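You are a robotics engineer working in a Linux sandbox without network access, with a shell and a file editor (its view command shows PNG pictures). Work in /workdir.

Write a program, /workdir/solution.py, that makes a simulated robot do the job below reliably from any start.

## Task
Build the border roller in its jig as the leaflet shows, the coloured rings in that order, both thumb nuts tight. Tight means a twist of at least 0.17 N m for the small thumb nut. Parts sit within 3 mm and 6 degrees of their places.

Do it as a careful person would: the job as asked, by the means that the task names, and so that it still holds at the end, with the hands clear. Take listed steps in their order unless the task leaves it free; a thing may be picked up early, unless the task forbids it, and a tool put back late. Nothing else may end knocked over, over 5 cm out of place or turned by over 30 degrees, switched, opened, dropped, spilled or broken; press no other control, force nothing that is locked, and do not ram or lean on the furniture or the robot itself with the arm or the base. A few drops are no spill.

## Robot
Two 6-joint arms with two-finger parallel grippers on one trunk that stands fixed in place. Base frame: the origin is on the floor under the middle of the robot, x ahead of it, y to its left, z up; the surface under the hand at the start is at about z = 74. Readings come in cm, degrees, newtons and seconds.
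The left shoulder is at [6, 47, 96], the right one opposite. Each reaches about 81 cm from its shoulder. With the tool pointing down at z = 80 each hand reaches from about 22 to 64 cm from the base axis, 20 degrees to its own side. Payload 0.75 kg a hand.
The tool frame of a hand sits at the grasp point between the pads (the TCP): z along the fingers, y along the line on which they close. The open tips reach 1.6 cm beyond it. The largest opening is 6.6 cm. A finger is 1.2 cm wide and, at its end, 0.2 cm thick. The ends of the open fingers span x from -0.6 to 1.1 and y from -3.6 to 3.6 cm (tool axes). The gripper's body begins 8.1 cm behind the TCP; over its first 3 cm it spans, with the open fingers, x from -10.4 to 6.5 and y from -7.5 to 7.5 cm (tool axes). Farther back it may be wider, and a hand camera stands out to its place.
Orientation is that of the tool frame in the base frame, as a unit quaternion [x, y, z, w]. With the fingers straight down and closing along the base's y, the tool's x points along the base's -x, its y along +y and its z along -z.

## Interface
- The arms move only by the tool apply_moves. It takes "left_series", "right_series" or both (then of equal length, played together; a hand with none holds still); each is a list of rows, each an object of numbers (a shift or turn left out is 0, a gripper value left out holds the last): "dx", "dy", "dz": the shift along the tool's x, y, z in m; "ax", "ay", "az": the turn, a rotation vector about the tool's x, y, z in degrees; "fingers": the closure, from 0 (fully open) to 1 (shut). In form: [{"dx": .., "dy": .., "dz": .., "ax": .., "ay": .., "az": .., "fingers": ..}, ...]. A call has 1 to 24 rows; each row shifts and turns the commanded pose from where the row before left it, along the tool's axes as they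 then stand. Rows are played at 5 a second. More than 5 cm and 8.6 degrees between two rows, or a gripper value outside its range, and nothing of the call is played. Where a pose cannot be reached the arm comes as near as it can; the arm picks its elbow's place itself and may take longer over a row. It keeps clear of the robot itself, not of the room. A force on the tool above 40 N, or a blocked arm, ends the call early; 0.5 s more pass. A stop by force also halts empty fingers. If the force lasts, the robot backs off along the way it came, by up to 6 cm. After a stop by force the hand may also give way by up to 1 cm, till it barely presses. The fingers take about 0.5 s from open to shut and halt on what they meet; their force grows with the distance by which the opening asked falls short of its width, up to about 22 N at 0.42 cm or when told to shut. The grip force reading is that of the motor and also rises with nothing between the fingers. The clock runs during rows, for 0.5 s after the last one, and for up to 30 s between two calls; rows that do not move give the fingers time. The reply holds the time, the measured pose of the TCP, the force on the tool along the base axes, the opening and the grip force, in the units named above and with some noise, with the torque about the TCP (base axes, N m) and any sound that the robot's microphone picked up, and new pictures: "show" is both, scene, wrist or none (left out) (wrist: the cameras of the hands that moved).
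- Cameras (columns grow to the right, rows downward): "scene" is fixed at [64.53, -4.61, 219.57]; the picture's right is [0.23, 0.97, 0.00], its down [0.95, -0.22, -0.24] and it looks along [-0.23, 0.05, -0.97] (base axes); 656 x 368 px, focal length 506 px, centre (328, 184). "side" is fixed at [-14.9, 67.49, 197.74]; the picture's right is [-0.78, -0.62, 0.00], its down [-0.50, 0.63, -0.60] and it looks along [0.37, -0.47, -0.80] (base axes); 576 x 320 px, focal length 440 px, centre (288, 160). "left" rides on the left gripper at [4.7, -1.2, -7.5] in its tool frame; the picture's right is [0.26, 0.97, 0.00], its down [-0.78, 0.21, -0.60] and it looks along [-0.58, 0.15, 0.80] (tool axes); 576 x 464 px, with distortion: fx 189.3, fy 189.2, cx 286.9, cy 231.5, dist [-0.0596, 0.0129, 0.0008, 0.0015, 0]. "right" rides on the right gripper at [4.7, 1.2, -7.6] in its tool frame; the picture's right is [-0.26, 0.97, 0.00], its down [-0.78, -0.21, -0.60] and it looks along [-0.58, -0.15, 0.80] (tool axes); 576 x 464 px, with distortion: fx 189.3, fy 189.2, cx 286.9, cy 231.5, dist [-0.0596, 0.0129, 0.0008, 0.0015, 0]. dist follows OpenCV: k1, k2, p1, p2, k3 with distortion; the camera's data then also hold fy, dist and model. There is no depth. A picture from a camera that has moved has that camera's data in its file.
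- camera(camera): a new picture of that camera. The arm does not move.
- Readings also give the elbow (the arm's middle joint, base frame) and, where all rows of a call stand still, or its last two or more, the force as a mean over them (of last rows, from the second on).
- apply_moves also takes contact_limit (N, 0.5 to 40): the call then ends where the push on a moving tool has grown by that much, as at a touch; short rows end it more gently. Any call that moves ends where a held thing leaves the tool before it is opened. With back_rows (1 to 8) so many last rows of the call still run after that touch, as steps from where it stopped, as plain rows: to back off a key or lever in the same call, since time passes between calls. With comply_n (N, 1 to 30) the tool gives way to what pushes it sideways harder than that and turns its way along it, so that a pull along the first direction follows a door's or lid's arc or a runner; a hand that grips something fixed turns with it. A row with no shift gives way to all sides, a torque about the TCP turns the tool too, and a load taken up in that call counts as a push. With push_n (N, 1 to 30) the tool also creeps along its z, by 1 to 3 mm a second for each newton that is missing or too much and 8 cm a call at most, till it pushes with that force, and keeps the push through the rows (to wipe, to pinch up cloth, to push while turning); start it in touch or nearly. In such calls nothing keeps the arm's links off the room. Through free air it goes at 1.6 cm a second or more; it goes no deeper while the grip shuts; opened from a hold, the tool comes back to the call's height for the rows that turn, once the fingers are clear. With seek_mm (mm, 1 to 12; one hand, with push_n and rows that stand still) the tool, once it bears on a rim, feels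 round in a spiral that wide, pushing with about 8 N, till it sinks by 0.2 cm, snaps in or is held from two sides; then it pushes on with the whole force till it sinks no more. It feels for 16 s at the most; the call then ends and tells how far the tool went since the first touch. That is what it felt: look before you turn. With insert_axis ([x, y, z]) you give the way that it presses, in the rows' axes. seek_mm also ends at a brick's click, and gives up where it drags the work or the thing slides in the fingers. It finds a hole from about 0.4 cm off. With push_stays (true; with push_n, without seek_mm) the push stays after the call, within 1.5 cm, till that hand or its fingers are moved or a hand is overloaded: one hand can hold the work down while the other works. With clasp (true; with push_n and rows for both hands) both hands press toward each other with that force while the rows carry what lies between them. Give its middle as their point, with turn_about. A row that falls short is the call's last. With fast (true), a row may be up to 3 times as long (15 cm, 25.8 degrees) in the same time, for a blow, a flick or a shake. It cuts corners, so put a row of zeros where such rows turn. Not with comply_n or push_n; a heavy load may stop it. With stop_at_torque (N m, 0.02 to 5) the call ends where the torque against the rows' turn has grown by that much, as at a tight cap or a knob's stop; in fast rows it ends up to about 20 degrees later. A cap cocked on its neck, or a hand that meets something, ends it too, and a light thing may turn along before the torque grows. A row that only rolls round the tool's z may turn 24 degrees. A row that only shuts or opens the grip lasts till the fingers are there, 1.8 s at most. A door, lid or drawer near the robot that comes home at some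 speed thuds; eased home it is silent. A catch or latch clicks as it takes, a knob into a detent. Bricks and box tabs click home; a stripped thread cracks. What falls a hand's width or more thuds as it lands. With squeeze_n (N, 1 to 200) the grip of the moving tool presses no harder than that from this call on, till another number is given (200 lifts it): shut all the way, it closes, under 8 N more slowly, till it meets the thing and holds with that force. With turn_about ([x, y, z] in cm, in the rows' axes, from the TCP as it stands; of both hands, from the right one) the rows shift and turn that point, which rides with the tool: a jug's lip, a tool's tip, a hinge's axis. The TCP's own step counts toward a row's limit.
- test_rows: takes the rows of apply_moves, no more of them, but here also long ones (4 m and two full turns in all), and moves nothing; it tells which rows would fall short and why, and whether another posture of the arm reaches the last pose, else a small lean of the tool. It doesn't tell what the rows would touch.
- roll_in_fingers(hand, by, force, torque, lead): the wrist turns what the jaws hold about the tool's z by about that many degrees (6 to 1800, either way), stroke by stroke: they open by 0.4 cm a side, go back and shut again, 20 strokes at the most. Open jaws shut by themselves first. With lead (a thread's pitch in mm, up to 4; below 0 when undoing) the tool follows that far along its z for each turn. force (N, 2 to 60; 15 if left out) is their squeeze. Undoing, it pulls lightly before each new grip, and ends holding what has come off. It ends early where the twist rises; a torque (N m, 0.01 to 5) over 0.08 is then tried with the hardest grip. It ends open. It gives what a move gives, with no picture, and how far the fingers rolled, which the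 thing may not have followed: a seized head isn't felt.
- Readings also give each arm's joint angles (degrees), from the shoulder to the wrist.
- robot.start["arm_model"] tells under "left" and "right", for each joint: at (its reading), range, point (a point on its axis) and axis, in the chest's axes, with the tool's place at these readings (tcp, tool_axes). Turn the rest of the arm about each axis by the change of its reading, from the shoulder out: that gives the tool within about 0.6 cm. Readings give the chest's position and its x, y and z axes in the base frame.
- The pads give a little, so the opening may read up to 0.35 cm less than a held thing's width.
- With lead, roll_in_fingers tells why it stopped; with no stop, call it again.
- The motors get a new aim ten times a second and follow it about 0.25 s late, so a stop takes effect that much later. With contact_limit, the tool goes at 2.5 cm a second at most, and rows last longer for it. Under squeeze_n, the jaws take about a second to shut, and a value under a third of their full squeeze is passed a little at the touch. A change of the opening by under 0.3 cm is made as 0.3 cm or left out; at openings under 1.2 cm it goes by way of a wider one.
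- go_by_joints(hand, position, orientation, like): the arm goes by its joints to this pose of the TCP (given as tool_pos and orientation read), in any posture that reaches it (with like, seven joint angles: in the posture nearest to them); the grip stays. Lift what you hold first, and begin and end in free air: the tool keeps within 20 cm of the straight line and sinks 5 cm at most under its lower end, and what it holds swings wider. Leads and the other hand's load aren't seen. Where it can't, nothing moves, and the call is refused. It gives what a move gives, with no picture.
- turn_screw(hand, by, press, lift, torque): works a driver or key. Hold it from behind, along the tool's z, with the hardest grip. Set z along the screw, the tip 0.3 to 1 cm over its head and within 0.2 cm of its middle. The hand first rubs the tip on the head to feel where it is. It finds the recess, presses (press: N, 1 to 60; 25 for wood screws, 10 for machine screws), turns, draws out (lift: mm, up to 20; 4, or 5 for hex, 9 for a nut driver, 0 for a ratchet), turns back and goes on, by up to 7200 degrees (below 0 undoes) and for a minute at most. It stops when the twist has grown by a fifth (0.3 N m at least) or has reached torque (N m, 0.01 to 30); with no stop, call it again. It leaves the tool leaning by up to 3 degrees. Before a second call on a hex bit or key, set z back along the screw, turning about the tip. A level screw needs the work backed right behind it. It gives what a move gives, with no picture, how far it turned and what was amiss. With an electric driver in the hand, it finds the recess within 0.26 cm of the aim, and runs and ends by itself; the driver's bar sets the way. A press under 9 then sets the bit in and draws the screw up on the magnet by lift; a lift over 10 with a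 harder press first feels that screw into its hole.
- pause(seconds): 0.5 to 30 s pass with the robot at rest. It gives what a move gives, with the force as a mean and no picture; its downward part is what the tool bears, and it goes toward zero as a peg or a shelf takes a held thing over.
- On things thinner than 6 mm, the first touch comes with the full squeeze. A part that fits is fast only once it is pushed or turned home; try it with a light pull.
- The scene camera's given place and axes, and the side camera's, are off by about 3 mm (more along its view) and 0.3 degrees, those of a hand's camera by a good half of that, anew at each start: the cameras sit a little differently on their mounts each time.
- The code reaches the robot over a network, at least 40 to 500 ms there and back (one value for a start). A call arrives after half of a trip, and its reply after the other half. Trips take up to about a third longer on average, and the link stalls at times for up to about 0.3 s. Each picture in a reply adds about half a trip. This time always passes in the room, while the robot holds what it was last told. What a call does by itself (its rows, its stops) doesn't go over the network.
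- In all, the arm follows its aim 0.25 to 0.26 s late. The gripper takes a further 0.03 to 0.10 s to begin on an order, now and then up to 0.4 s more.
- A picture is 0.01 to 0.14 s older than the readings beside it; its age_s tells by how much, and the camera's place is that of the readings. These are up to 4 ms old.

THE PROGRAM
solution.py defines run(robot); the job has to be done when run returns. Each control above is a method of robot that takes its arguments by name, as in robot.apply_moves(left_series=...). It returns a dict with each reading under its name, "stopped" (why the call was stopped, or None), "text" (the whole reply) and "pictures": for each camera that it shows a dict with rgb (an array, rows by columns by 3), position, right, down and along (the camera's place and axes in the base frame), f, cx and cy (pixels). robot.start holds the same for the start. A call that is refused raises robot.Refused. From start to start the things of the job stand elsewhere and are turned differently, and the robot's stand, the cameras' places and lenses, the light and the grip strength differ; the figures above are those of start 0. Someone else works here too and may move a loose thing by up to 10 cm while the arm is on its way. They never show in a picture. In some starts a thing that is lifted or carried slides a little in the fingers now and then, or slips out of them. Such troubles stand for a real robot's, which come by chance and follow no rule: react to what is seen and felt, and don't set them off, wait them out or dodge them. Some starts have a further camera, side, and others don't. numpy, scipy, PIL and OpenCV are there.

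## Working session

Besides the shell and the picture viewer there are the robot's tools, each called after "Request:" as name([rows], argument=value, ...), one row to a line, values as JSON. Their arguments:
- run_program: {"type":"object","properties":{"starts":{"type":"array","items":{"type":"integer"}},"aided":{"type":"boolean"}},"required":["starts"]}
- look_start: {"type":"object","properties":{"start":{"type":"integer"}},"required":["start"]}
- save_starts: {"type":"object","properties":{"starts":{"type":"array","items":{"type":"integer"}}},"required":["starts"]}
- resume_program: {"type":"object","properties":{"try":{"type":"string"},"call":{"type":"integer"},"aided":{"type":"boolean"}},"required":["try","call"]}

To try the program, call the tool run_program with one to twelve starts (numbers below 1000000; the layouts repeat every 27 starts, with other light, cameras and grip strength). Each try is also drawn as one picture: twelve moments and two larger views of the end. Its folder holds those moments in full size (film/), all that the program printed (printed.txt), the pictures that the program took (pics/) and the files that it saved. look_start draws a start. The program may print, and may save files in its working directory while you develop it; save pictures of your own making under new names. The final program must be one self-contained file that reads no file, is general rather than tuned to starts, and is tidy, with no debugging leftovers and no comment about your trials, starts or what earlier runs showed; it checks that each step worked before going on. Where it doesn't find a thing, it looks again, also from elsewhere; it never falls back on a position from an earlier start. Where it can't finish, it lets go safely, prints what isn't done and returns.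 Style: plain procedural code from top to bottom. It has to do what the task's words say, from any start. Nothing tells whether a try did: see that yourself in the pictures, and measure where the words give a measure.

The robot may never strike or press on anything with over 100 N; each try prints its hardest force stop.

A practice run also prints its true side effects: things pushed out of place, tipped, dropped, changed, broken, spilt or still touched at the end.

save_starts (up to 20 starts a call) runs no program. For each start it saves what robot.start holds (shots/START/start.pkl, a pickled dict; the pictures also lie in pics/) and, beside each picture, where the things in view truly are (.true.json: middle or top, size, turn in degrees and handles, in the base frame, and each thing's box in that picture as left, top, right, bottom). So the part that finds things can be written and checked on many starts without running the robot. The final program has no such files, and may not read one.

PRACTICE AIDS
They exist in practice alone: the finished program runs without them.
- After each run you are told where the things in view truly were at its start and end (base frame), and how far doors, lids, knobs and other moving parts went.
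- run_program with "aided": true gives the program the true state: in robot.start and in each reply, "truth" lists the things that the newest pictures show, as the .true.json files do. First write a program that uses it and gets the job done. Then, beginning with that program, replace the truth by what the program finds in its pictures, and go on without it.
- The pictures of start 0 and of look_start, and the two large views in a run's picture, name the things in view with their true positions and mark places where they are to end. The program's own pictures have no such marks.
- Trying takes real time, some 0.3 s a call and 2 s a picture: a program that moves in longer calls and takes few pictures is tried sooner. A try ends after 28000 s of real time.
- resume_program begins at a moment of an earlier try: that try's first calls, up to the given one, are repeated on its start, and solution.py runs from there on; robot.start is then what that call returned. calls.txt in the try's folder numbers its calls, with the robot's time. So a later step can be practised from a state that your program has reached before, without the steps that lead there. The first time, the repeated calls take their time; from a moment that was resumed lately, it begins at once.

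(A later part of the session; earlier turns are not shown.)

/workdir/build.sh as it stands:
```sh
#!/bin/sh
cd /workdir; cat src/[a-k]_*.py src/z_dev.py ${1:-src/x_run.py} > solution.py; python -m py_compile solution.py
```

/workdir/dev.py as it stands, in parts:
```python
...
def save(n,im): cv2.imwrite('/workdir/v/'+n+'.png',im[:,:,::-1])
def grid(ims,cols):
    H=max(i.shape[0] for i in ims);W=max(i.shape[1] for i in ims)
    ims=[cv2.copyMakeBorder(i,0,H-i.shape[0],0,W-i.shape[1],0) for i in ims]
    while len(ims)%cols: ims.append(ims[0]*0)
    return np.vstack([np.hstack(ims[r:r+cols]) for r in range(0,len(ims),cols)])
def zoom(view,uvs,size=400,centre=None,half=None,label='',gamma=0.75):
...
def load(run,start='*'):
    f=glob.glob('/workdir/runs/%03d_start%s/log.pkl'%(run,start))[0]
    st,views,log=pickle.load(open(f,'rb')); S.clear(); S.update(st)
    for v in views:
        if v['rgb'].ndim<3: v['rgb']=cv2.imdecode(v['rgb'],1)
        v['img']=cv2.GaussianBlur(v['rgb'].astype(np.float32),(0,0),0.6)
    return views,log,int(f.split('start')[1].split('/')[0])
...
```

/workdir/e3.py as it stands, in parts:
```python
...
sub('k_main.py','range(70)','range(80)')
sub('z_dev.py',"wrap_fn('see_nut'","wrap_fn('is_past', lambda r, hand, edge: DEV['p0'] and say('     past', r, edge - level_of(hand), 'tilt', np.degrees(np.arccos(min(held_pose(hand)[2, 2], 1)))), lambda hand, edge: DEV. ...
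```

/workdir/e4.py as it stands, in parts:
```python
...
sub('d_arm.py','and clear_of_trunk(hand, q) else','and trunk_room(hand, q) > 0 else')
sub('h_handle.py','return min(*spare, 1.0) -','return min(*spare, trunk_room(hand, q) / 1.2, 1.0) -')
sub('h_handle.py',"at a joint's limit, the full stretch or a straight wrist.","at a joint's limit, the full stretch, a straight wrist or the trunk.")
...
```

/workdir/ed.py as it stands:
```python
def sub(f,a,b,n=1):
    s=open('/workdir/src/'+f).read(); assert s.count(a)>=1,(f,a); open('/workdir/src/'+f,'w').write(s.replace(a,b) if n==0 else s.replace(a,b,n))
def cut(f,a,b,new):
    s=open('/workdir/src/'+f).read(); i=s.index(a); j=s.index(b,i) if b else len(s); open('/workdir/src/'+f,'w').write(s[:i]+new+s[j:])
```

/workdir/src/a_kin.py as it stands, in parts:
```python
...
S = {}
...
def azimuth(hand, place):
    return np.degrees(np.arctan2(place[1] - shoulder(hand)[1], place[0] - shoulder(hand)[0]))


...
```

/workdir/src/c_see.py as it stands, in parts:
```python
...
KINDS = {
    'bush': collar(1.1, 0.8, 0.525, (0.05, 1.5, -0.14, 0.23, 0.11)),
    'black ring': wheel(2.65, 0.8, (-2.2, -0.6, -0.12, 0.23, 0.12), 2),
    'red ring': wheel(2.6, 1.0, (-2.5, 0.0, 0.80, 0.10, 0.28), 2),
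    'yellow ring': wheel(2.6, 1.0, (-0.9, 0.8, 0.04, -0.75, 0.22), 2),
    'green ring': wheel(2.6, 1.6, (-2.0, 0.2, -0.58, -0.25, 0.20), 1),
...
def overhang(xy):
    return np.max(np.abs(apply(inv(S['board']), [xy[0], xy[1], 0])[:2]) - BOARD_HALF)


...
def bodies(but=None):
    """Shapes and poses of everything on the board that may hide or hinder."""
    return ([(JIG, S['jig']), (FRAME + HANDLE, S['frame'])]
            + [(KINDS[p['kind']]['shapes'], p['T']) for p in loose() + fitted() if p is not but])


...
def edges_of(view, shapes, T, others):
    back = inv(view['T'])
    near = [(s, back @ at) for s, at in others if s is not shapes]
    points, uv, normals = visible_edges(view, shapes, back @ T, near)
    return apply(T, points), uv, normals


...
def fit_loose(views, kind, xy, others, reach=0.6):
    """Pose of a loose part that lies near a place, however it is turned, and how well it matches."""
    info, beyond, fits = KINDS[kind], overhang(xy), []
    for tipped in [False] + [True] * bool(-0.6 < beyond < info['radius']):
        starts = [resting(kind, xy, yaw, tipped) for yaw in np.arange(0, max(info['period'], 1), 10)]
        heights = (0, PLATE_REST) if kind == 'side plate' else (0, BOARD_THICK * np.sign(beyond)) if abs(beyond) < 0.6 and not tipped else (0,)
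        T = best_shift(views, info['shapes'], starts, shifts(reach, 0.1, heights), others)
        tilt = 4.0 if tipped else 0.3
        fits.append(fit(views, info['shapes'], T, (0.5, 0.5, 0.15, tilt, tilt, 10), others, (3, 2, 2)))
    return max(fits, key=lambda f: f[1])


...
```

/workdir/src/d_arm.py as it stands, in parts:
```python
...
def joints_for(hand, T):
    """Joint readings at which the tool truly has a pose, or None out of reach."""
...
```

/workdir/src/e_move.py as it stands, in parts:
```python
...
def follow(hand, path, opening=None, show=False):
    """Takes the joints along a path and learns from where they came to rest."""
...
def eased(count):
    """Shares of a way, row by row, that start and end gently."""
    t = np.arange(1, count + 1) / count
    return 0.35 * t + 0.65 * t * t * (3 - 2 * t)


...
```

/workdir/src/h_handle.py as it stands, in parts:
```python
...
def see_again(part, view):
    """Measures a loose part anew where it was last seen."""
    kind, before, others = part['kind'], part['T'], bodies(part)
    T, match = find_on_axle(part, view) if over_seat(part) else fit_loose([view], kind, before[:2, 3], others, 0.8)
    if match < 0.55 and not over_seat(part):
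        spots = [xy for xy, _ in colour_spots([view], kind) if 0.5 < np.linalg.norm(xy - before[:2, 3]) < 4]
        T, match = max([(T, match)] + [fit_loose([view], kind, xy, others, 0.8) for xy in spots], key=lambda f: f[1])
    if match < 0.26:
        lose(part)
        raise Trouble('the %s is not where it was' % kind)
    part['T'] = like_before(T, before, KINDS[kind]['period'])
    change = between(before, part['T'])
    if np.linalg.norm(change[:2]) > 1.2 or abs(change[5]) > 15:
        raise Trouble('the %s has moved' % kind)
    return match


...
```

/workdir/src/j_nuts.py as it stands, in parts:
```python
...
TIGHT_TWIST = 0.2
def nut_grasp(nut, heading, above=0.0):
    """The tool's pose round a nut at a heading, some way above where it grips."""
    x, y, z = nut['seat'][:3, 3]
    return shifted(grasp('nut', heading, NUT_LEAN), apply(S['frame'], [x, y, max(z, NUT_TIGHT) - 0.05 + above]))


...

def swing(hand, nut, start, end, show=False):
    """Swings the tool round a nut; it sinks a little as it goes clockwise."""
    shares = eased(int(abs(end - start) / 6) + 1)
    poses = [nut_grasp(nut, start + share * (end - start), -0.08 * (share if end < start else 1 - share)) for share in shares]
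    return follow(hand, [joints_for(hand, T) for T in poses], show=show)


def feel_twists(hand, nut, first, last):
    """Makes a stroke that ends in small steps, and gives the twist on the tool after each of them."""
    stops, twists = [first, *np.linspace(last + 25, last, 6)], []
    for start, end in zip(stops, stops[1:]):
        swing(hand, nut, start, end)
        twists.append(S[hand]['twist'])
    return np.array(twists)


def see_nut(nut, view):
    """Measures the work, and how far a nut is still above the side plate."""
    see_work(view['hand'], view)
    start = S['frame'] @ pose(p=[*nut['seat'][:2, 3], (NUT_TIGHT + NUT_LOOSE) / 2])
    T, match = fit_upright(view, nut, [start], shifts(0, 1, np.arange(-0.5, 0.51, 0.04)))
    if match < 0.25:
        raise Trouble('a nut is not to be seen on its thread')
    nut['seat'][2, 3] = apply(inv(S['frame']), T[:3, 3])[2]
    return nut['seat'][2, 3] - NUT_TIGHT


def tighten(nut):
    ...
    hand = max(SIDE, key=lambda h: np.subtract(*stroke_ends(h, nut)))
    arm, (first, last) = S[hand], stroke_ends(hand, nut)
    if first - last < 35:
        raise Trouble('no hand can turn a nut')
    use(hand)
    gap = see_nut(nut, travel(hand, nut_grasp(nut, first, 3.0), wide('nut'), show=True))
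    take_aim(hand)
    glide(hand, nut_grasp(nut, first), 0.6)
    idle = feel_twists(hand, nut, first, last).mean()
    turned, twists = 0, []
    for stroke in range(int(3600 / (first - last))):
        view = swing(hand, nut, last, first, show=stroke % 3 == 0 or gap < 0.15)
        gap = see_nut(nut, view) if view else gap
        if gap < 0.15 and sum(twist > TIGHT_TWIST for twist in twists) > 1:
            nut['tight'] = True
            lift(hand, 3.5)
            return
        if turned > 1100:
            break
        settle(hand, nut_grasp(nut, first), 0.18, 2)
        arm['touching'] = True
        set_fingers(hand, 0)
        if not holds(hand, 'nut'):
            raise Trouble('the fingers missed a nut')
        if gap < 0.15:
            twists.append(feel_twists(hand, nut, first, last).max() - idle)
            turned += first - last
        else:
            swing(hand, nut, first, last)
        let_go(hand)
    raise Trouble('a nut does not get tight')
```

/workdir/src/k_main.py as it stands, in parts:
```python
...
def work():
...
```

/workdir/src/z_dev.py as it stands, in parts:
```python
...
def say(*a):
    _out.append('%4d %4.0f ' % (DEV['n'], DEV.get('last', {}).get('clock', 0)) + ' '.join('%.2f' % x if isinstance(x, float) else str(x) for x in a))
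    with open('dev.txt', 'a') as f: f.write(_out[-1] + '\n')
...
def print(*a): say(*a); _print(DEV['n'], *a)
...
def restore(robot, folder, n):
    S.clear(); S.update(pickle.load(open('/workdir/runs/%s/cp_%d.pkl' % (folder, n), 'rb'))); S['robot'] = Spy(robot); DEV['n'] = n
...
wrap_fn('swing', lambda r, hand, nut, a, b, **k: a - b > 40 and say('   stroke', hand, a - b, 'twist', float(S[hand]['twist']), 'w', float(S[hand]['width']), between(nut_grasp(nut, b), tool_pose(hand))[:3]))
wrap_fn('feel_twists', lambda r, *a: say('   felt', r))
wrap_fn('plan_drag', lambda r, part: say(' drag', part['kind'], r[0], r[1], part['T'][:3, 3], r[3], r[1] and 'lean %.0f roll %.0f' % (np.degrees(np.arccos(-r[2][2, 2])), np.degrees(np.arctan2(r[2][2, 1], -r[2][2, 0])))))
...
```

```bash
cd /workdir; ls runs | tail -15; for s in 5 7 6 16 17; do echo "== $s"; grep -E "felt|nut |Setback|left the tool" runs/033_start$s/dev.txt | grep -v plan | tail -34 | cut -c1-150; done
```

```text
031_start7
031_start8
032_start5
033_start0
033_start16
033_start17
033_start18
033_start19
033_start21
033_start23
033_start24
033_start25
033_start5
033_start6
033_start7
== 5
 503 1108      nut 0.01
 505 1114    TEXT ['stopped in row 14 (right hand): the held thing left the tool; the commanded pose is now the measured one']
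 506 1115 Setback: the right arm did not get there: stopped in row 14 (right hand): the held thing left the tool; the commanded pose is now the measur
 506 1115 CP fit the nut real 1697
 509 1124      nut 0.01
 516 1136 Setback: a pose is beyond the reach of the right arm
 516 1136 CP fit the nut real 1713
 518 1146      nut 0.00
 526 1158    felt [0.04 0.01 0.05 0.05 0.09 0.1 ]
 527 1164      nut 0.01
 534 1174    felt [0.18 0.31 0.35 0.32 0.23 0.12]
 536 1181      nut 0.01
 543 1192    felt [0.11 0.21 0.38 0.35 0.29 0.23]
 545 1198      nut 0.01
 546 1200 CP fit the nut real 1813
 571 1250 CP tighten a nut real 1866
 572 1255      nut 0.60
 580 1268    felt [0.07 0.02 0.05 0.09 0.08 0.06]
 581 1274      nut 0.62
 593 1314      nut 0.52
 605 1354      nut 0.42
 617 1394      nut 0.31
 629 1434      nut 0.23
 641 1475      nut 0.12
 650 1488    felt [0.06 0.09 0.07 0.1  0.08 0.1 ]
 652 1495      nut 0.10
 659 1506    felt [0.07 0.08 0.09 0.13 0.08 0.07]
 661 1513      nut 0.06
 668 1524    felt [0.09 0.09 0.08 0.11 0.23 0.24]
 670 1531      nut 0.03
 678 1543    felt [0.09 0.24 0.4  0.37 0.3  0.22]
 680 1550      nut 0.03
 687 1561    felt [0.07 0.16 0.4  0.31 0.29 0.2 ]
 689 1568      nut 0.04
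== 7
 459  942      nut 0.41
 471  981      nut 0.31
 484 1021      nut 0.21
 496 1061      nut 0.13
 503 1071    felt [0.08 0.1  0.11 0.06 0.08 0.07]
 505 1078      nut 0.11
 512 1088    felt [0.1  0.07 0.09 0.11 0.08 0.03]
 514 1095      nut 0.03
 521 1105    felt [0.09 0.07 0.06 0.06 0.07 0.06]
 523 1112      nut 0.00
 530 1122    felt [0.39 0.32 0.31 0.17 0.18 0.39]
 532 1129      nut -0.01
 539 1140    felt [0.46 0.36 0.35 0.29 0.15 0.28]
 541 1147      nut -0.01
 542 1149 CP fit the nut real 1729
 582 1204 CP tighten a nut real 1797
 584 1216      nut 0.64
 592 1228    felt [0.08 0.02 0.07 0.06 0.09 0.08]
 593 1233      nut 0.63
 607 1274      nut 0.52
 621 1316      nut 0.42
 633 1356      nut 0.32
 647 1398      nut 0.22
 661 1439      nut 0.10
 668 1450    felt [0.07 0.1  0.1  0.09 0.09 0.12]
 670 1456      nut 0.09
 677 1467    felt [ 0.08 -0.07  0.11  0.07  0.07  0.11]
 679 1474      nut 0.05
 686 1484    felt [0.06 0.04 0.05 0.18 0.1  0.11]
 688 1491      nut 0.01
 695 1502    felt [0.4  0.27 0.27 0.16 0.3  0.45]
 697 1508      nut 0.00
 704 1519    felt [0.38 0.29 0.21 0.21 0.3  0.44]
 706 1526      nut 0.01
== 6
 404  758 CP fit the nut real 1071
 405  763      nut 0.65
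 413  774    felt [0.06 0.09 0.07 0.07 0.06 0.08]
 414  780      nut 0.64
 426  818      nut 0.54
 438  856      nut 0.42
 450  894      nut 0.33
 462  933      nut 0.23
 474  971      nut 0.14
 481  981    felt [0.08 0.08 0.08 0.06 0.09 0.13]
 483  987      nut 0.11
 490  997    felt [0.08 0.05 0.08 0.11 0.09 0.1 ]
 492 1004      nut 0.02
 499 1014    felt [0.06 0.07 0.13 0.14 0.2  0.22]
 501 1020      nut -0.00
 508 1030    felt [0.31 0.2  0.25 0.42 0.48 0.38]
 510 1036      nut -0.02
 517 1046    felt [0.31 0.22 0.2  0.34 0.43 0.41]
 519 1053      nut -0.04
 520 1055 CP fit the nut real 1617
 550 1098 CP tighten a nut real 1671
 552 1109      nut 0.68
 560 1120    felt [0.04 0.05 0.12 0.08 0.06 0.05]
 561 1126      nut 0.67
 573 1164      nut 0.56
 585 1202      nut 0.46
 597 1240      nut 0.36
 609 1278      nut 0.26
 621 1316      nut 0.15
 633 1354      nut 0.07
 640 1364    felt [0.25 0.15 0.32 0.46 0.41 0.4 ]
 642 1371      nut 0.07
 650 1382    felt [0.26 0.21 0.24 0.45 0.41 0.37]
 652 1388      nut 0.05
== 16
 453 1084      nut 0.43
 465 1129      nut 0.34
 477 1174      nut 0.23
 489 1219      nut 0.15
 498 1234    felt [0.04 0.08 0.05 0.08 0.07 0.07]
 500 1243      nut 0.10
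 509 1258    felt [0.12 0.09 0.07 0.1  0.1  0.1 ]
 511 1266      nut 0.09
 518 1278    felt [0.11 0.04 0.05 0.1  0.16 0.25]
 520 1286      nut 0.06
 527 1298    felt [0.18 0.13 0.32 0.43 0.35 0.3 ]
 529 1306      nut 0.04
 536 1319    felt [0.21 0.16 0.24 0.42 0.49 0.31]
 538 1326      nut 0.04
 539 1329 CP fit the nut real 1991
 564 1374 CP tighten a nut real 2050
 566 1386      nut 0.62
 574 1400    felt [0.09 0.06 0.04 0.06 0.12 0.11]
 575 1406      nut 0.62
 590 1453      nut 0.50
 602 1496      nut 0.41
 614 1538      nut 0.29
 628 1584      nut 0.21
 640 1626      nut 0.12
 647 1638    felt [0.07 0.07 0.09 0.07 0.11 0.15]
 649 1646      nut 0.08
 656 1658    felt [0.11 0.07 0.12 0.07 0.11 0.13]
 658 1666      nut 0.03
 665 1678    felt [0.13 0.11 0.1  0.1  0.1  0.17]
 667 1685      nut 0.02
 674 1698    felt [0.37 0.28 0.23 0.09 0.36 0.46]
 676 1705      nut -0.00
 683 1718    felt [0.41 0.33 0.26 0.19 0.22 0.46]
 685 1725      nut 0.00
== 17
 469  885      nut 0.65
 477  897    felt [0.08 0.09 0.09 0.08 0.11 0.05]
 478  903      nut 0.64
 490  943      nut 0.52
 502  984      nut 0.41
 514 1024      nut 0.29
 526 1064      nut 0.23
 539 1106      nut 0.15
 546 1116    felt [0.08 0.11 0.12 0.08 0.09 0.11]
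 548 1123      nut 0.08
 555 1133    felt [0.08 0.1  0.09 0.14 0.11 0.12]
 557 1140      nut 0.10
 564 1150    felt [0.14 0.2  0.28 0.28 0.41 0.4 ]
 566 1157      nut 0.06
 573 1167    felt [0.4  0.46 0.32 0.28 0.2  0.26]
 575 1174      nut 0.06
 576 1176 CP fit the nut real 1680
 612 1228 CP tighten a nut real 1739
 614 1238      nut 0.62
 622 1250    felt [0.08 0.06 0.1  0.1  0.11 0.07]
 623 1256      nut 0.66
 637 1296      nut 0.56
 651 1337      nut 0.44
 663 1376      nut 0.33
 675 1414      nut 0.24
 688 1454      nut 0.14
 695 1464    felt [0.09 0.09 0.1  0.1  0.1  0.11]
 697 1471      nut 0.10
 704 1481    felt [0.11 0.1  0.16 0.13 0.15 0.12]
 706 1488      nut 0.08
 713 1498    felt [0.15 0.12 0.08 0.12 0.13 0.3 ]
 715 1504      nut 0.06
 722 1515    felt [0.25 0.23 0.31 0.45 0.39 0.35]
 724 1522      nut 0.05
```

```bash
cd /workdir; cat t39.py; cat dev.py; cat ov.py; cat ed.py; cat t44.py
```

```text
import glob,sys,re,numpy as np
for f in sorted(glob.glob('runs/%s_start*/dev.txt'%sys.argv[1])):
    o=[]; jig=None; last=''
    for l in open(f):
        w=l.split()
        if len(w)<3: continue
        if w[2] in('peck','hook','seek'): o.append(w[2][0]+('+' if w[4]=='OK' else '-') if w[3]!='13.10' or w[4]!='OK' else '')
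        if w[2]=='CP': o.append(' '+(w[5] if w[3]=='fit' else 'T')[:3]+':')
        if w[2]=='Setback:': o.append('!')
        if w[2]=='work':
            j=np.array(re.findall(r'jig \[(.*)\]',l)[0].split(),float)
            if jig is None: jig=j
            if np.linalg.norm((j-jig)[:2])>0.3: o.append('(%.1f)'%np.linalg.norm((j-jig)[:2])); jig=j
    print(f.split('start')[1].split('/')[0],''.join(o))
import pickle,sys,json,glob,time
for _f in sorted(glob.glob('/workdir/src/[a-k]_*.py')): exec(compile(open(_f).read(),_f,'exec'))
from scipy.optimize import least_squares
np.set_printoptions(linewidth=200,suppress=True,precision=2,legacy='1.25')
def save(n,im): cv2.imwrite('/workdir/v/'+n+'.png',im[:,:,::-1])
def grid(ims,cols):
    H=max(i.shape[0] for i in ims);W=max(i.shape[1] for i in ims)
    ims=[cv2.copyMakeBorder(i,0,H-i.shape[0],0,W-i.shape[1],0) for i in ims]
    while len(ims)%cols: ims.append(ims[0]*0)
    return np.vstack([np.hstack(ims[r:r+cols]) for r in range(0,len(ims),cols)])
def zoom(view,uvs,size=400,centre=None,half=None,label='',gamma=0.75):
    if not isinstance(uvs,list): uvs=[uvs]
    if centre is None or half is None: al=np.concatenate(uvs)
    if centre is None: centre=(al.min(0)+al.max(0))/2
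    if half is None: half=max((al.max(0)-al.min(0)).max()/2+10,20)
    sc=size/2/half
    A=np.array([[sc,0,size/2-sc*centre[0]],[0,sc,size/2-sc*centre[1]]])
    im=cv2.warpAffine(view['rgb'],A,(size,size),flags=cv2.INTER_CUBIC)
    im=(255*(im/255.)**gamma).astype(np.uint8)
    for uv,col in zip(uvs,[(0,255,0),(255,0,255),(0,255,255),(255,255,0),(255,128,0)]*4):
        for u,v in uv@A[:,:2].T+A[:,2]:
            if abs(u)<3000 and abs(v)<3000: cv2.circle(im,(int(round(u)),int(round(v))),1,col,-1)
    cv2.putText(im,str(label),(3,13),0,0.45,(255,255,0),1)
    return im
def load(run,start='*'):
    f=glob.glob('/workdir/runs/%03d_start%s/log.pkl'%(run,start))[0]
    st,views,log=pickle.load(open(f,'rb')); S.clear(); S.update(st)
    for v in views:
        if v['rgb'].ndim<3: v['rgb']=cv2.imdecode(v['rgb'],1)
        v['img']=cv2.GaussianBlur(v['rgb'].astype(np.float32),(0,0),0.6)
    return views,log,int(f.split('start')[1].split('/')[0])
def truth(s): return json.load(open(f'/workdir/shots/{s%27}/pics/000_scene.true.json'))['things']
exec(open('dev.py').read())
# ov.py run start size half n... : overlay of see_work fit
DEV={}
V,log,s=load(int(sys.argv[1]),sys.argv[2]); size,half=int(sys.argv[3]),int(sys.argv[4])
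ims=[]
for n in sys.argv[5:]:
    plain=n.endswith('p'); n=int(n.rstrip('p'))
    v=[v for v in V if v['n']==n][0]; S.clear(); S.update(pickle.loads(pickle.dumps(v['S']))); hand=v['hand']
    see_work(hand,v); arm=S[hand]
    held=[(KINDS[arm['part']['kind']]['shapes'],arm['part']['T'])] if arm['part'] else []
    uvs=[edges_of(v,FRAME,S['frame'],bodies()+held)[1]]+[edges_of(v,s_,T,bodies()+held)[1] for s_,T in held]+[np.concatenate([edges_of(v,KINDS[p['kind']]['shapes'],p['T'],bodies()+held)[1] for p in fitted()]+[np.zeros((0,2))])]
    ims.append(zoom(v,[] if plain else uvs,size,np.array([287,175.]),half,n))
save('a',grid(ims,min(len(ims),1600//size)))
def sub(f,a,b,n=1):
    s=open('/workdir/src/'+f).read(); assert s.count(a)>=1,(f,a); open('/workdir/src/'+f,'w').write(s.replace(a,b) if n==0 else s.replace(a,b,n))
def cut(f,a,b,new):
    s=open('/workdir/src/'+f).read(); i=s.index(a); j=s.index(b,i) if b else len(s); open('/workdir/src/'+f,'w').write(s[:i]+new+s[j:])
from dev import *
run,s,a,b=map(int,sys.argv[1:5])
V,log,_=load(run,s)
v0=[v for v in V if v['n']<=a][-1]; S.clear(); S.update(v0['S'])
tips=corners((-0.1,0.7),(0,),(1.6,))
for n,name,kw,r in log:
    if a<=n<=b and name!='camera':
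        hand=kw.get('hand') or ('left' if 'left_series' in kw else 'right')
        T=tool_pose(hand,read_joints(hand,r)); t=apply(T,tips); t=t[np.argmin(t[:,2])]
        print(n,name,len(kw.get(hand+'_series',[])),'tip',t,'lean %.0f'%np.degrees(np.arccos(-T[2,2])),'w',r[hand+'_width'],'F',r[hand+'_force'])
```

```bash
cd /workdir; grep -E "Setback|thud" runs/0[23]*_start*/dev.txt | grep -v "TEXT.*left the tool" | sed 's/runs\///; s/\/dev.txt//' | cut -c1-170 | grep -E "^03[0-3]|slipped" | head -90
```

```text
030_start1: 252  494 Setback: a pose is beyond the reach of the right arm
030_start1: 316  614 Setback: a pose is beyond the reach of the right arm
030_start1: 563 1144 Setback: a pose is beyond the reach of the right arm
030_start13:  91  181 Setback: the bush is out of reach
030_start13:  91  181 Setback: the bush is out of reach
030_start13:  91  181 Setback: the bush is out of reach
030_start13:  91  181 Setback: the bush is out of reach
030_start13: 243  505 Setback: a pose is beyond the reach of the right arm
030_start13: 299  609 Setback: a pose is beyond the reach of the right arm
030_start13: 318  641 Setback: a pose is beyond the reach of the right arm
030_start13: 346  694 Setback: the bush is out of reach
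030_start13: 346  694 Setback: the bush is out of reach
030_start13: 346  694 Setback: the bush is out of reach
030_start13: 346  694 Setback: the bush is out of reach
030_start13: 346  694 Setback: the bush is out of reach
030_start13: 346  694 Setback: the bush is out of reach
030_start13: 346  694 Setback: the bush is out of reach
030_start13: 346  694 Setback: the bush is out of reach
030_start20:  80  208 Setback: the black ring is not where it was
030_start20: 100  284 Setback: the black ring is not where it was
030_start20: 364  852 Setback: a pose is beyond the reach of the right arm
030_start20: 379  886 Setback: a pose is beyond the reach of the right arm
030_start20: 397  923 Setback: a pose is beyond the reach of the right arm
030_start20: 415  961 Setback: a pose is beyond the reach of the right arm
030_start20: 433  998 Setback: a pose is beyond the reach of the right arm
030_start20: 447 1032 Setback: a pose is beyond the reach of the right arm
030_start20: 465 1069 Setback: a pose is beyond the reach of the right arm
030_start22: 811 1759 Setback: a pose is beyond the reach of the left arm
030_start3: 116  221 Setback: a pose is beyond the reach of the left arm
030_start3: 119  229 Setback: the core is not where it was
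030_start3: 185  471 Setback: no core is to be seen
030_start3: 219  598 Setback: no core is to be seen
030_start3: 253  726 Setback: no core is to be seen
030_start3: 287  855 Setback: no core is to be seen
030_start3: 321  983 Setback: no core is to be seen
030_start3: 355 1113 Setback: no core is to be seen
030_start9: 423  831 Setback: a pose is beyond the reach of the right arm
030_start9: 814 1750 Setback: the left arm was stopped: stopped in row 16 (left hand): the held thing left the tool; the commanded pose is now the measured one
031_start0:  93  223 Setback: the black ring has slipped in the right hand
031_start0: 314  677 Setback: the fingers missed the bush
031_start0: 326  694 Setback: the fingers missed the bush
031_start0: 337  719 Setback: the fingers missed the bush
031_start0: 338  721 Setback: the bush is not where it was
031_start0: 344  740 Setback: the bush is not where it was
031_start11: 462  961 Setback: the nut is not where it was
031_start13:  67  147 Setback: the core has slipped in the left hand
031_start13: 427  808 Setback: the side plate is not down on its seat
031_start13: 439  832 Setback: the fingers missed the side plate
031_start13: 445  857 Setback: the side plate is not down on its seat
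031_start13: 641 1256 Setback: the fingers missed a nut
031_start14: 128  322 Setback: the yellow ring is not where it was
031_start2: 233  485 Setback: the fingers missed the red ring
031_start2: 561 1142 Setback: the left arm was stopped: stopped in row 15 (left hand): the held thing left the tool; the commanded pose is now the measured one
031_start20: 107  257 Setback: the black ring is not where it was
031_start20: 118  298 Setback: the black ring is not where it was
031_start3: 832 1588 Setback: a pose is beyond the reach of the left arm
031_start5:  32  105 Setback: the fingers missed the bush
031_start5:  44  127 Setback: the fingers missed the bush
031_start5:  56  148 Setback: the fingers missed the bush
031_start5:  57  156 Setback: the bush is not where it was
031_start5:  63  182 Setback: the bush is not where it was
031_start5:  80  223 Setback: the fingers missed the bush
031_start5:  84  234 Setback: the left arm was stopped: stopped in row 2 (left hand): the force on the tool passed its limit at 46 N (the readings are from after the stop
031_start5:  96  253 Setback: the fingers missed the bush
031_start7: 149  324 Setback: the bush is not where it was
031_start7: 161  372 Setback: the bush is not where it was
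031_start7: 173  420 Setback: the bush is not where it was
031_start7: 185  467 Setback: the bush is not where it was
031_start8: 223  430 Setback: the yellow ring has slipped in the left hand
033_start0:  57  148 Setback: the core has slipped in the left hand
033_start0:  97  322 Setback: the core is not on the frame
033_start0: 137  498 Setback: the core is not on the frame
033_start0: 177  677 Setback: the core is not on the frame
033_start0: 217  854 Setback: the core is not on the frame
033_start0: 257 1031 Setback: the core is not on the frame
033_start0: 297 1209 Setback: the core is not on the frame
033_start0: 337 1384 Setback: the core is not on the frame
033_start0: 377 1561 Setback: the core is not on the frame
033_start0: 417 1738 Setback: the core is not on the frame
033_start17: 292  552 Setback: the red ring is not where it was
033_start18:  21   85 Setback: the bush is not where it was
033_start19: 189  442 Setback: the green ring is not where it was
033_start21: 450  857 Setback: a pose is beyond the reach of the left arm
033_start23: 309  604 Setback: the black ring is not where it was
033_start24: 244  520 Setback: the yellow ring is not where it was
033_start25: 117  299 Setback: the black ring is not where it was
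033_start5: 186  415 Setback: the fingers missed the green ring
033_start5: 506 1115 Setback: the right arm did not get there: stopped in row 14 (right hand): the held thing left the tool; the commanded pose is now the measured one
033_start5: 516 1136 Setback: a pose is beyond the reach of the right arm
```

```bash
cd /workdir; ls runs/033_start0 | head -30; ls runs/033_start0/film; cat runs/033_start0/printed.txt | head -30; sed -n 1,200p runs/033_start0/dev.txt | cut -c1-200 | head -60
```

```text
calls.txt
cp_137.pkl
cp_177.pkl
cp_20.pkl
cp_217.pkl
cp_257.pkl
cp_297.pkl
cp_337.pkl
cp_377.pkl
cp_47.pkl
cp_57.pkl
cp_97.pkl
dev.txt
film
film.png
log.pkl
pics
printed.txt
solution.py
00_0s.png
01_37s.png
02_119s.png
03_171s.png
04_261s.png
05_422s.png
06_587s.png
07_899s.png
08_1058s.png
09_1247s.png
10_1535s.png
11_1747s.png
57 Setback: the core has slipped in the left hand
97 Setback: the core is not on the frame
137 Setback: the core is not on the frame
177 Setback: the core is not on the frame
217 Setback: the core is not on the frame
257 Setback: the core is not on the frame
297 Setback: the core is not on the frame
337 Setback: the core is not on the frame
377 Setback: the core is not on the frame
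417 Setback: the core is not on the frame
420 Not done: fit the core, fit the black ring, fit the red ring, fit the yellow ring, fit the green ring, fit the yellow ring, fit the red ring, fit the black ring, fit the end disc, fit the bush, fit the side plate, fit the nut, fit the nut, tighten a nut, tighten a nut.
real 1570 s
  20   59  list 14 True 14
  20   59 CP fit the bush real 204
  20   59  plan bush 0.91 left [30.79 -6.15 75.01]
  21   91      again 0.65 [ 0.04  0.07 -0.05  0.01 -0.01  0.  ]
  23   94      again 0.66 [-0.02 -0.03 -0.03 -0.09 -0.02 -0.  ]
  28  101      held 0.78 [ 0.02  0.01  0.    0.01  0.16 -0.01]
  28  101  took 1.95 22.20 [-0.03  0.01 -0.04 -0.04  0.16 -0.24]
  29  106      held 0.70 [ 0.01  0.01 -0.03  0.28  0.07 -0.16]
  29  106      work 0.61 moved [0.02 0.04 0.09 0.37] jig [41.39  3.84 74.99]
  34  112    peck 13.10 OK f-0.08 l-0.03 z-0.65 t-0.5,0.8 y0.2 hd -25
  35  113      held 0.72 [ 0.03  0.01 -0.02  0.07  0.18 -0.04]
  35  113      past True 0.53 tilt 2.18
  43  122    peck 10.80 OK f-0.12 l-0.08 z-0.93 t-0.4,0.7 y0.1 hd -25
  44  123      held 0.67 [ 0.05 -0.02 -0.09  1.15 -0.   -0.68]
  44  123      past True 0.95 tilt 2.90
  47  131      work 0.57 moved [-0.11  0.13  0.09  1.14] jig [41.41  3.84 75.05]
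  47  131      axle 0.66 [-0.05 -0.02  0.32]
  47  131      colour 0.81
  47  131 CP fit the core real 291
  47  131  plan core 0.88 left [55.13 15.   74.96]
  48  134      again 0.68 [ 0.09  0.03 -0.06  0.34  0.07  1.57]
  50  138      again 0.41 [-0.03  0.05  0.08  0.17  0.03 -0.12]
  55  145      held 0.42 [-0.01  0.02  0.14  0.75 -0.18  0.6 ]
  55  145  took 1.94 22.10 [ 0.06  0.02  0.12  0.74 -0.23  0.61]
  56  148    TEXT ['stopped in row 6 (left hand): the held thing left the tool; the commanded pose is now the measured one']
  57  148 Setback: the core has slipped in the left hand
  57  148 CP fit the core real 305
  59  153  list 1 False 13
  60  158  list 2 False 13
  61  165  list 3 False 13
  68  190  list 10 False 13
  76  220  list 17 False 13
  83  252  list 23 False 13
  90  283  list 29 False 13
  92  300      work 0.58 moved [-0.01 -0.17 -0.22 -0.35] jig [41.38  3.85 74.87]
  92  300      axle 0.24 [-0.01 -0.02  0.21]
  92  300      colour 0.34
  93  305      work 0.51 moved [ 0.02 -0.07 -0.01 -0.87] jig [41.29  3.79 74.89]
  93  305      axle 0.17 [ 0.02  0.05 -0.12]
  93  305      colour 0.27
  96  317      work 0.63 moved [0.07 0.07 0.   0.45] jig [41.39  3.81 74.84]
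  96  317      axle 0.15 [0.02 0.01 0.15]
  96  317      colour 0.20
  97  322      work 0.60 moved [-0.04  0.03  0.1   0.19] jig [41.38  3.83 74.92]
  97  322      axle 0.19 [-0.08 -0.01 -0.28]
  97  322      colour 0.21
  97  322 Setback: the core is not on the frame
  97  322 CP fit the core real 466
  99  332  list 1 False 13
 100  336  list 2 False 13
 101  343  list 3 False 13
 108  367  list 10 False 13
 116  397  list 17 False 13
 123  428  list 23 False 13
 130  459  list 29 False 13
 132  476      work 0.58 moved [-0.03  0.01 -0.06  0.25] jig [41.4   3.88 74.89]
 132  476      axle 0.27 [-0.04 -0.01  0.16]
 132  476      colour 0.34
 133  482      work 0.48 moved [ 0.01 -0.09 -0.04 -1.12] jig [41.3   3.79 74.88]
 133  482      axle 0.14 [ 0.03  0.01 -0.18]
```

```bash
cd /workdir; cat > t47.py <<'E'
from dev import *
V,log,s=load(33,0)
ims=[]
for n in (55,59,60,61,63,64):
    v=[v for v in V if v['n']==n]
    if v: im=v[0]['rgb'].copy(); cv2.putText(im,str(n),(3,13),0,0.45,(255,255,0),1); ims.append(im)
save('a',grid(ims,3))
print([ (v['n'],v['hand']) for v in V][:45])
E
python t47.py
```

```text
[(6, 'right'), (7, 'right'), (8, 'right'), (9, 'right'), (10, 'right'), (11, 'right'), (12, 'right'), (14, 'left'), (15, 'left'), (16, 'left'), (17, 'left'), (18, 'left'), (19, 'left'), (20, 'left'), (21, 'left'), (23, 'left'), (28, 'left'), (29, 'left'), (35, 'left'), (44, 'left'), (47, 'left'), (48, 'left'), (50, 'left'), (55, 'left'), (59, 'left'), (60, 'left'), (61, 'left'), (62, 'left'), (63, 'left'), (64, 'left'), (65, 'left'), (66, 'left'), (67, 'left'), (68, 'left'), (70, 'right'), (71, 'right'), (72, 'right'), (73, 'right'), (74, 'right'), (75, 'right'), (76, 'right'), (78, 'left'), (79, 'left'), (80, 'left'), (81, 'left')]
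```

View /workdir/v/a.png

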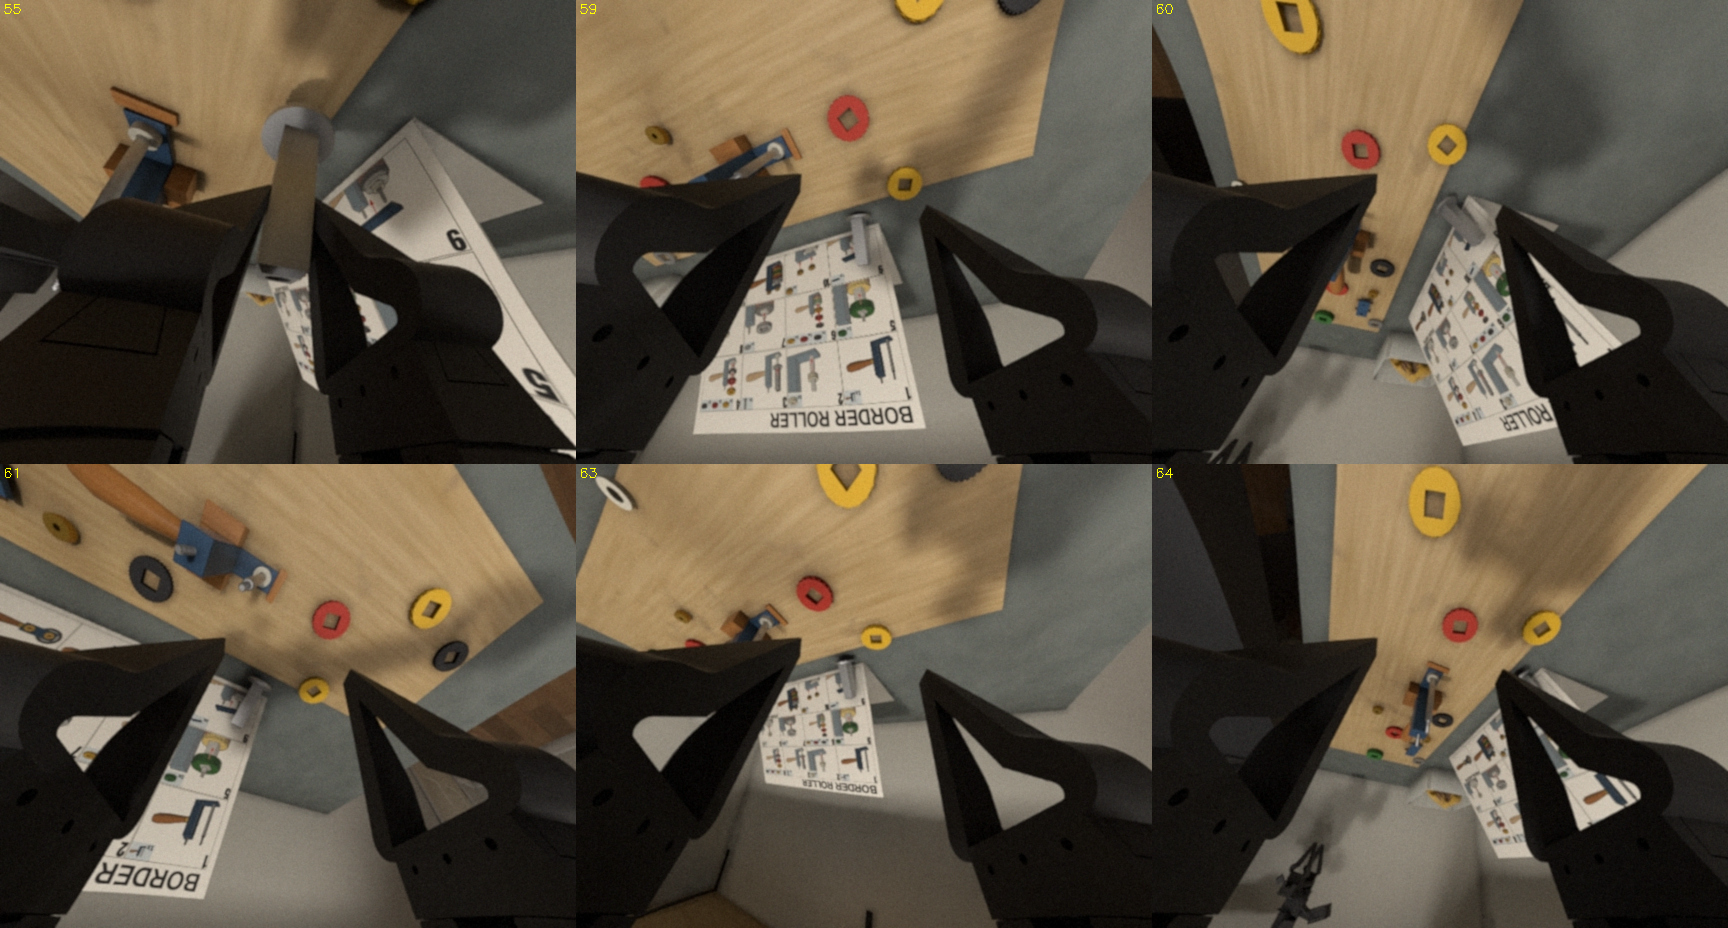

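```bash
cd /workdir; awk '$1>=440 && $1<=475' runs/033_start21/dev.txt | cut -c1-170; cat > t48.py <<'E'
from dev import *
V,log,s=load(33,21)
ims=[]
for v in V:
    if 444<=v['n']<=456:
        S.clear(); S.update(pickle.loads(pickle.dumps(v['S'])))
        p=[p for p in S['parts'] if p['kind']=='bush' and p['state']!='fitted'][0]
        print(v['n'],p['state'],p['T'][:3,3],'tilt',np.degrees(np.arccos(p['T'][2,2])),'over',overhang(p['T'][:2,3]))
        uv=edges_of(v,KINDS['bush']['shapes'],p['T'],bodies(p))[1]
        if len(uv): ims.append(zoom(v,[],330,uv.mean(0),45,v['n']))
save('a',grid(ims,4))
E
python t48.py
```

```text
 441  830    hook 9.88 OK f-0.08 l0.04 z-0.83 t0.2,-0.1 y0.3 hd 18
 442  831      held 0.75 [-0.01 -0.01 -0.02  0.    0.02 -0.17]
 442  831      past True 0.81 tilt 0.22
 444  834      work 0.55 moved [-0.03 -0.02  0.02 -0.01] jig [46.29 -0.65 74.94]
 444  834      axle 0.84 [-0.03 -0.04 -0.  ]
 444  834      colour 0.62
 444  834 CP fit the bush real 1183
 444  834  plan bush 0.00 None None
 447  851      again 0.39 [-0.16 -0.09 -0.19 -5.13  4.31 -5.1 ]
 449  854      again 0.53 [-0.22  0.03  0.08  3.48 40.28  1.99]
 450  857 Setback: a pose is beyond the reach of the left arm
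 450  857 CP fit the bush real 1199
 450  857  plan bush 0.84 left [30.18  4.9  74.92]
 451  864      again 0.48 [ 0.11 -0.22 -0.36 -0.13  0.04 -0.  ]
 453  867      again 0.70 [ 0.04  0.27  0.48  0.06 -0.04  0.  ]
 461  876      held 0.71 [-0.05  0.11  0.04  0.07  0.18 -0.04]
 461  876  took 2.04 32.80 [-0.07  0.11  0.02  0.08  0.24  0.05]
 463  884      held 0.72 [-0.02  0.02  0.03 -0.08  0.1   0.04]
 463  884      work 0.48 moved [-0.12  0.01 -0.09  1.3 ] jig [46.2  -0.64 74.87]
 470  893    peck 13.10 OK f-0.06 l0.19 z-0.71 t0.3,0.8 y0.2 hd 36
 471  894      held 0.75 [-0.01 -0.    0.02  0.08  0.01 -0.05]
 471  894      past True 0.77 tilt 0.98
444 loose [30.57  4.97 75.03] tilt 44.72103611221015 over -0.36845035331916165
447 loose [30.57  4.97 75.03] tilt 44.72103611221015 over -0.36845035331916165
449 loose [30.41  4.88 74.84] tilt 40.45790653468108 over -0.2050975360101326
451 loose [30.18  4.9  74.92] tilt 0.026994000550220804 over 0.015112757752518746
453 loose [30.29  4.69 74.57] tilt 0.1226078468147686 over -0.09450407444117914
```

View /workdir/v/a.png

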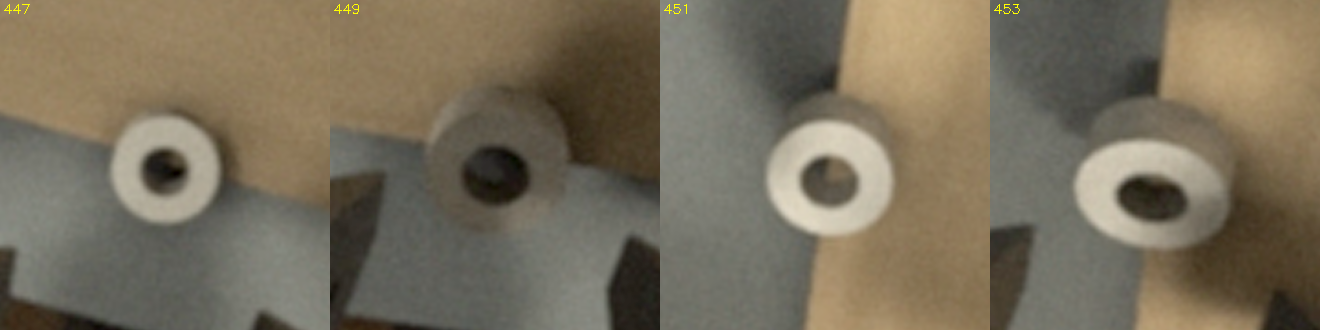

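```bash
cd /workdir; cp -r src src_033; cat > p1.py <<'E'
from ed import *
sub('c_see.py',"    return max(fits, key=lambda f: f[1])\n","    return max(fits, key=lambda f: f[1] + 0.2 * f[0][2, 2])\n")
sub('h_handle.py',"abs(change[5]) > 15","np.linalg.norm(change[3:]) > 15")
cut('j_nuts.py','def swing(','def see_nut','''def swing(hand, nut, start, end, show=False):
    """Swings the tool round a nut from one heading to another; it sinks a little as it goes clockwise."""
    headings, middle = start + (end - start) * eased(int(abs(end - start) / 6) + 1), azimuth(hand, nut['T'][:3, 3])
    return follow(hand, [joints_for(hand, nut_grasp(nut, heading, (heading - middle - 60) / 1500)) for heading in headings], show=show)


def feel_twists(hand, nut, first, last, enough=np.inf):
    """Makes a stroke in steps, till the twist on the tool has twice been enough; gives these twists and the heading reached."""
    stops, twists = np.linspace(first, last, int((first - last) / 9) + 2), []
    for start, end in zip(stops, stops[1:]):
        swing(hand, nut, start, end)
        twists.append(S[hand]['twist'])
        if sum(twist > enough for twist in twists) > 1:
            break
    return np.array(twists), end


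''')
sub('j_nuts.py',"""    idle = feel_twists(hand, nut, first, last).mean()
    turned, twists = 0, []
    for stroke in range(int(3600 / (first - last))):
        view = swing(hand, nut, last, first, show=stroke % 3 == 0 or gap < 0.15)
        gap = see_nut(nut, view) if view else gap
        if gap < 0.15 and sum(twist > TIGHT_TWIST for twist in twists) > 1:
""","""    twists, end = feel_twists(hand, nut, first, last)
    idle, turned, firm = twists.mean(), 0, 0
    for stroke in range(int(3600 / (first - last))):
        view = swing(hand, nut, end, first, show=stroke % 3 == 0 or gap < 0.15)
        gap = see_nut(nut, view) if view else gap
        if gap < 0.15 and firm > 1:
""")
sub('j_nuts.py',"""            twists.append(feel_twists(hand, nut, first, last).max() - idle)
            turned += first - last
        else:
            swing(hand, nut, first, last)
""","""            twists, end = feel_twists(hand, nut, first, last, idle + 1.2 * TIGHT_TWIST)
            turned, firm = turned + first - end, firm + (twists.max() > idle + TIGHT_TWIST)
        else:
            swing(hand, nut, first, last)
            end = last
""")
sub('z_dev.py',"say('   felt', r))","say('   felt', r[0]))")
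E
python p1.py; sed -n 1,90p src/j_nuts.py; grep CP runs/033_start5/dev.txt | tail -7; grep CP runs/031_start2/dev.txt | tail -6
```

```text
# ---------------------------------------------------------------- tightening the nuts

NUT_LEAN = 38
TIGHT_TWIST = 0.2


def nut_grasp(nut, heading, above=0.0):
    """The tool's pose round a nut at a heading, some way above where it grips."""
    x, y, z = nut['seat'][:3, 3]
    return shifted(grasp('nut', heading, NUT_LEAN), apply(S['frame'], [x, y, max(z, NUT_TIGHT) - 0.05 + above]))


def stroke_ends(hand, nut):
    """The headings between which a hand can swing round a nut, clockwise from the first to the second."""
    pieces, points, middle, ends = hand_pieces(wide('nut')), obstacles(nut), azimuth(hand, nut['T'][:3, 3]), []
    for way in (1, -1):
        turn = 0
        while turn < 60 and rate(hand, nut_grasp(nut, middle + way * (turn + 5)), 2.5, pieces, points) > 0.2:
            turn += 5
        ends.append(middle + way * turn)
    return ends


def swing(hand, nut, start, end, show=False):
    """Swings the tool round a nut from one heading to another; it sinks a little as it goes clockwise."""
    headings, middle = start + (end - start) * eased(int(abs(end - start) / 6) + 1), azimuth(hand, nut['T'][:3, 3])
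    return follow(hand, [joints_for(hand, nut_grasp(nut, heading, (heading - middle - 60) / 1500)) for heading in headings], show=show)


def feel_twists(hand, nut, first, last, enough=np.inf):
    """Makes a stroke in steps, till the twist on the tool has twice been enough; gives these twists and the heading reached."""
    stops, twists = np.linspace(first, last, int((first - last) / 9) + 2), []
    for start, end in zip(stops, stops[1:]):
        swing(hand, nut, start, end)
        twists.append(S[hand]['twist'])
        if sum(twist > enough for twist in twists) > 1:
            break
    return np.array(twists), end


def see_nut(nut, view):
    """Measures the work, and how far a nut is still above the side plate."""
    see_work(view['hand'], view)
    start = S['frame'] @ pose(p=[*nut['seat'][:2, 3], (NUT_TIGHT + NUT_LOOSE) / 2])
    T, match = fit_upright(view, nut, [start], shifts(0, 1, np.arange(-0.5, 0.51, 0.04)))
    if match < 0.25:
        raise Trouble('a nut is not to be seen on its thread')
    nut['seat'][2, 3] = apply(inv(S['frame']), T[:3, 3])[2]
    return nut['seat'][2, 3] - NUT_TIGHT


def tighten(nut):
    """Turns a nut down stroke by stroke, till it is seen on the plate and has twice taken the twist that makes it tight."""
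    hand = max(SIDE, key=lambda h: np.subtract(*stroke_ends(h, nut)))
    arm, (first, last) = S[hand], stroke_ends(hand, nut)
    if first - last < 35:
        raise Trouble('no hand can turn a nut')
    use(hand)
    gap = see_nut(nut, travel(hand, nut_grasp(nut, first, 3.0), wide('nut'), show=True))
    take_aim(hand)
    glide(hand, nut_grasp(nut, first), 0.6)
    twists, end = feel_twists(hand, nut, first, last)
    idle, turned, firm = twists.mean(), 0, 0
    for stroke in range(int(3600 / (first - last))):
        view = swing(hand, nut, end, first, show=stroke % 3 == 0 or gap < 0.15)
        gap = see_nut(nut, view) if view else gap
        if gap < 0.15 and firm > 1:
            nut['tight'] = True
            lift(hand, 3.5)
            return
        if turned > 1100:
            break
        settle(hand, nut_grasp(nut, first), 0.18, 2)
        arm['touching'] = True
        set_fingers(hand, 0)
        if not holds(hand, 'nut'):
            raise Trouble('the fingers missed a nut')
        if gap < 0.15:
            twists, end = feel_twists(hand, nut, first, last, idle + 1.2 * TIGHT_TWIST)
            turned, firm = turned + first - end, firm + (twists.max() > idle + TIGHT_TWIST)
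        else:
            swing(hand, nut, first, last)
            end = last
        let_go(hand)
    raise Trouble('a nut does not get tight')
 346  719 CP fit the side plate real 997
 377  772 CP fit the nut real 1058
 393  805 CP fit the nut real 1098
 506 1115 CP fit the nut real 1697
 516 1136 CP fit the nut real 1713
 546 1200 CP fit the nut real 1813
 571 1250 CP tighten a nut real 1866
 397  765 CP fit the side plate real 1150
 420  804 CP fit the nut real 1188
 450  856 CP fit the nut real 1246
 561 1142 CP fit the nut real 1808
 592 1203 CP fit the nut real 1911
 614 1243 CP tighten a nut real 1946
```

```bash
cd /workdir; cat > p2.py <<'E'
from ed import *
sub('j_nuts.py','''"""Makes a stroke in steps, till the twist on the tool has twice been enough; gives these twists and the heading reached."""''','''"""Makes a stroke in steps, at most four more once the twist on the tool is enough; gives the twists and the heading reached."""''')
sub('j_nuts.py',"if sum(twist > enough for twist in twists) > 1:","if any(twist > enough for twist in twists[:-4]):")
sub('j_nuts.py',"idle + 1.2 * TIGHT_TWIST","idle + TIGHT_TWIST")
E
python p2.py; cat > src/x_res.py <<'E'
def dev_run(robot):
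    restore(robot, '033_start5', 393)
    work()
E
./build.sh src/x_res.py; cat runs/033_start5/calls.txt | sed -n 390,396p | cut -c1-120
```

```text
390 800.5 s apply_moves
391 801.6 s apply_moves
392 803.0 s apply_moves
393 804.7 s apply_moves
394 810.1 s apply_moves
395 811.7 s go_by_joints
396 814.6 s apply_moves
```

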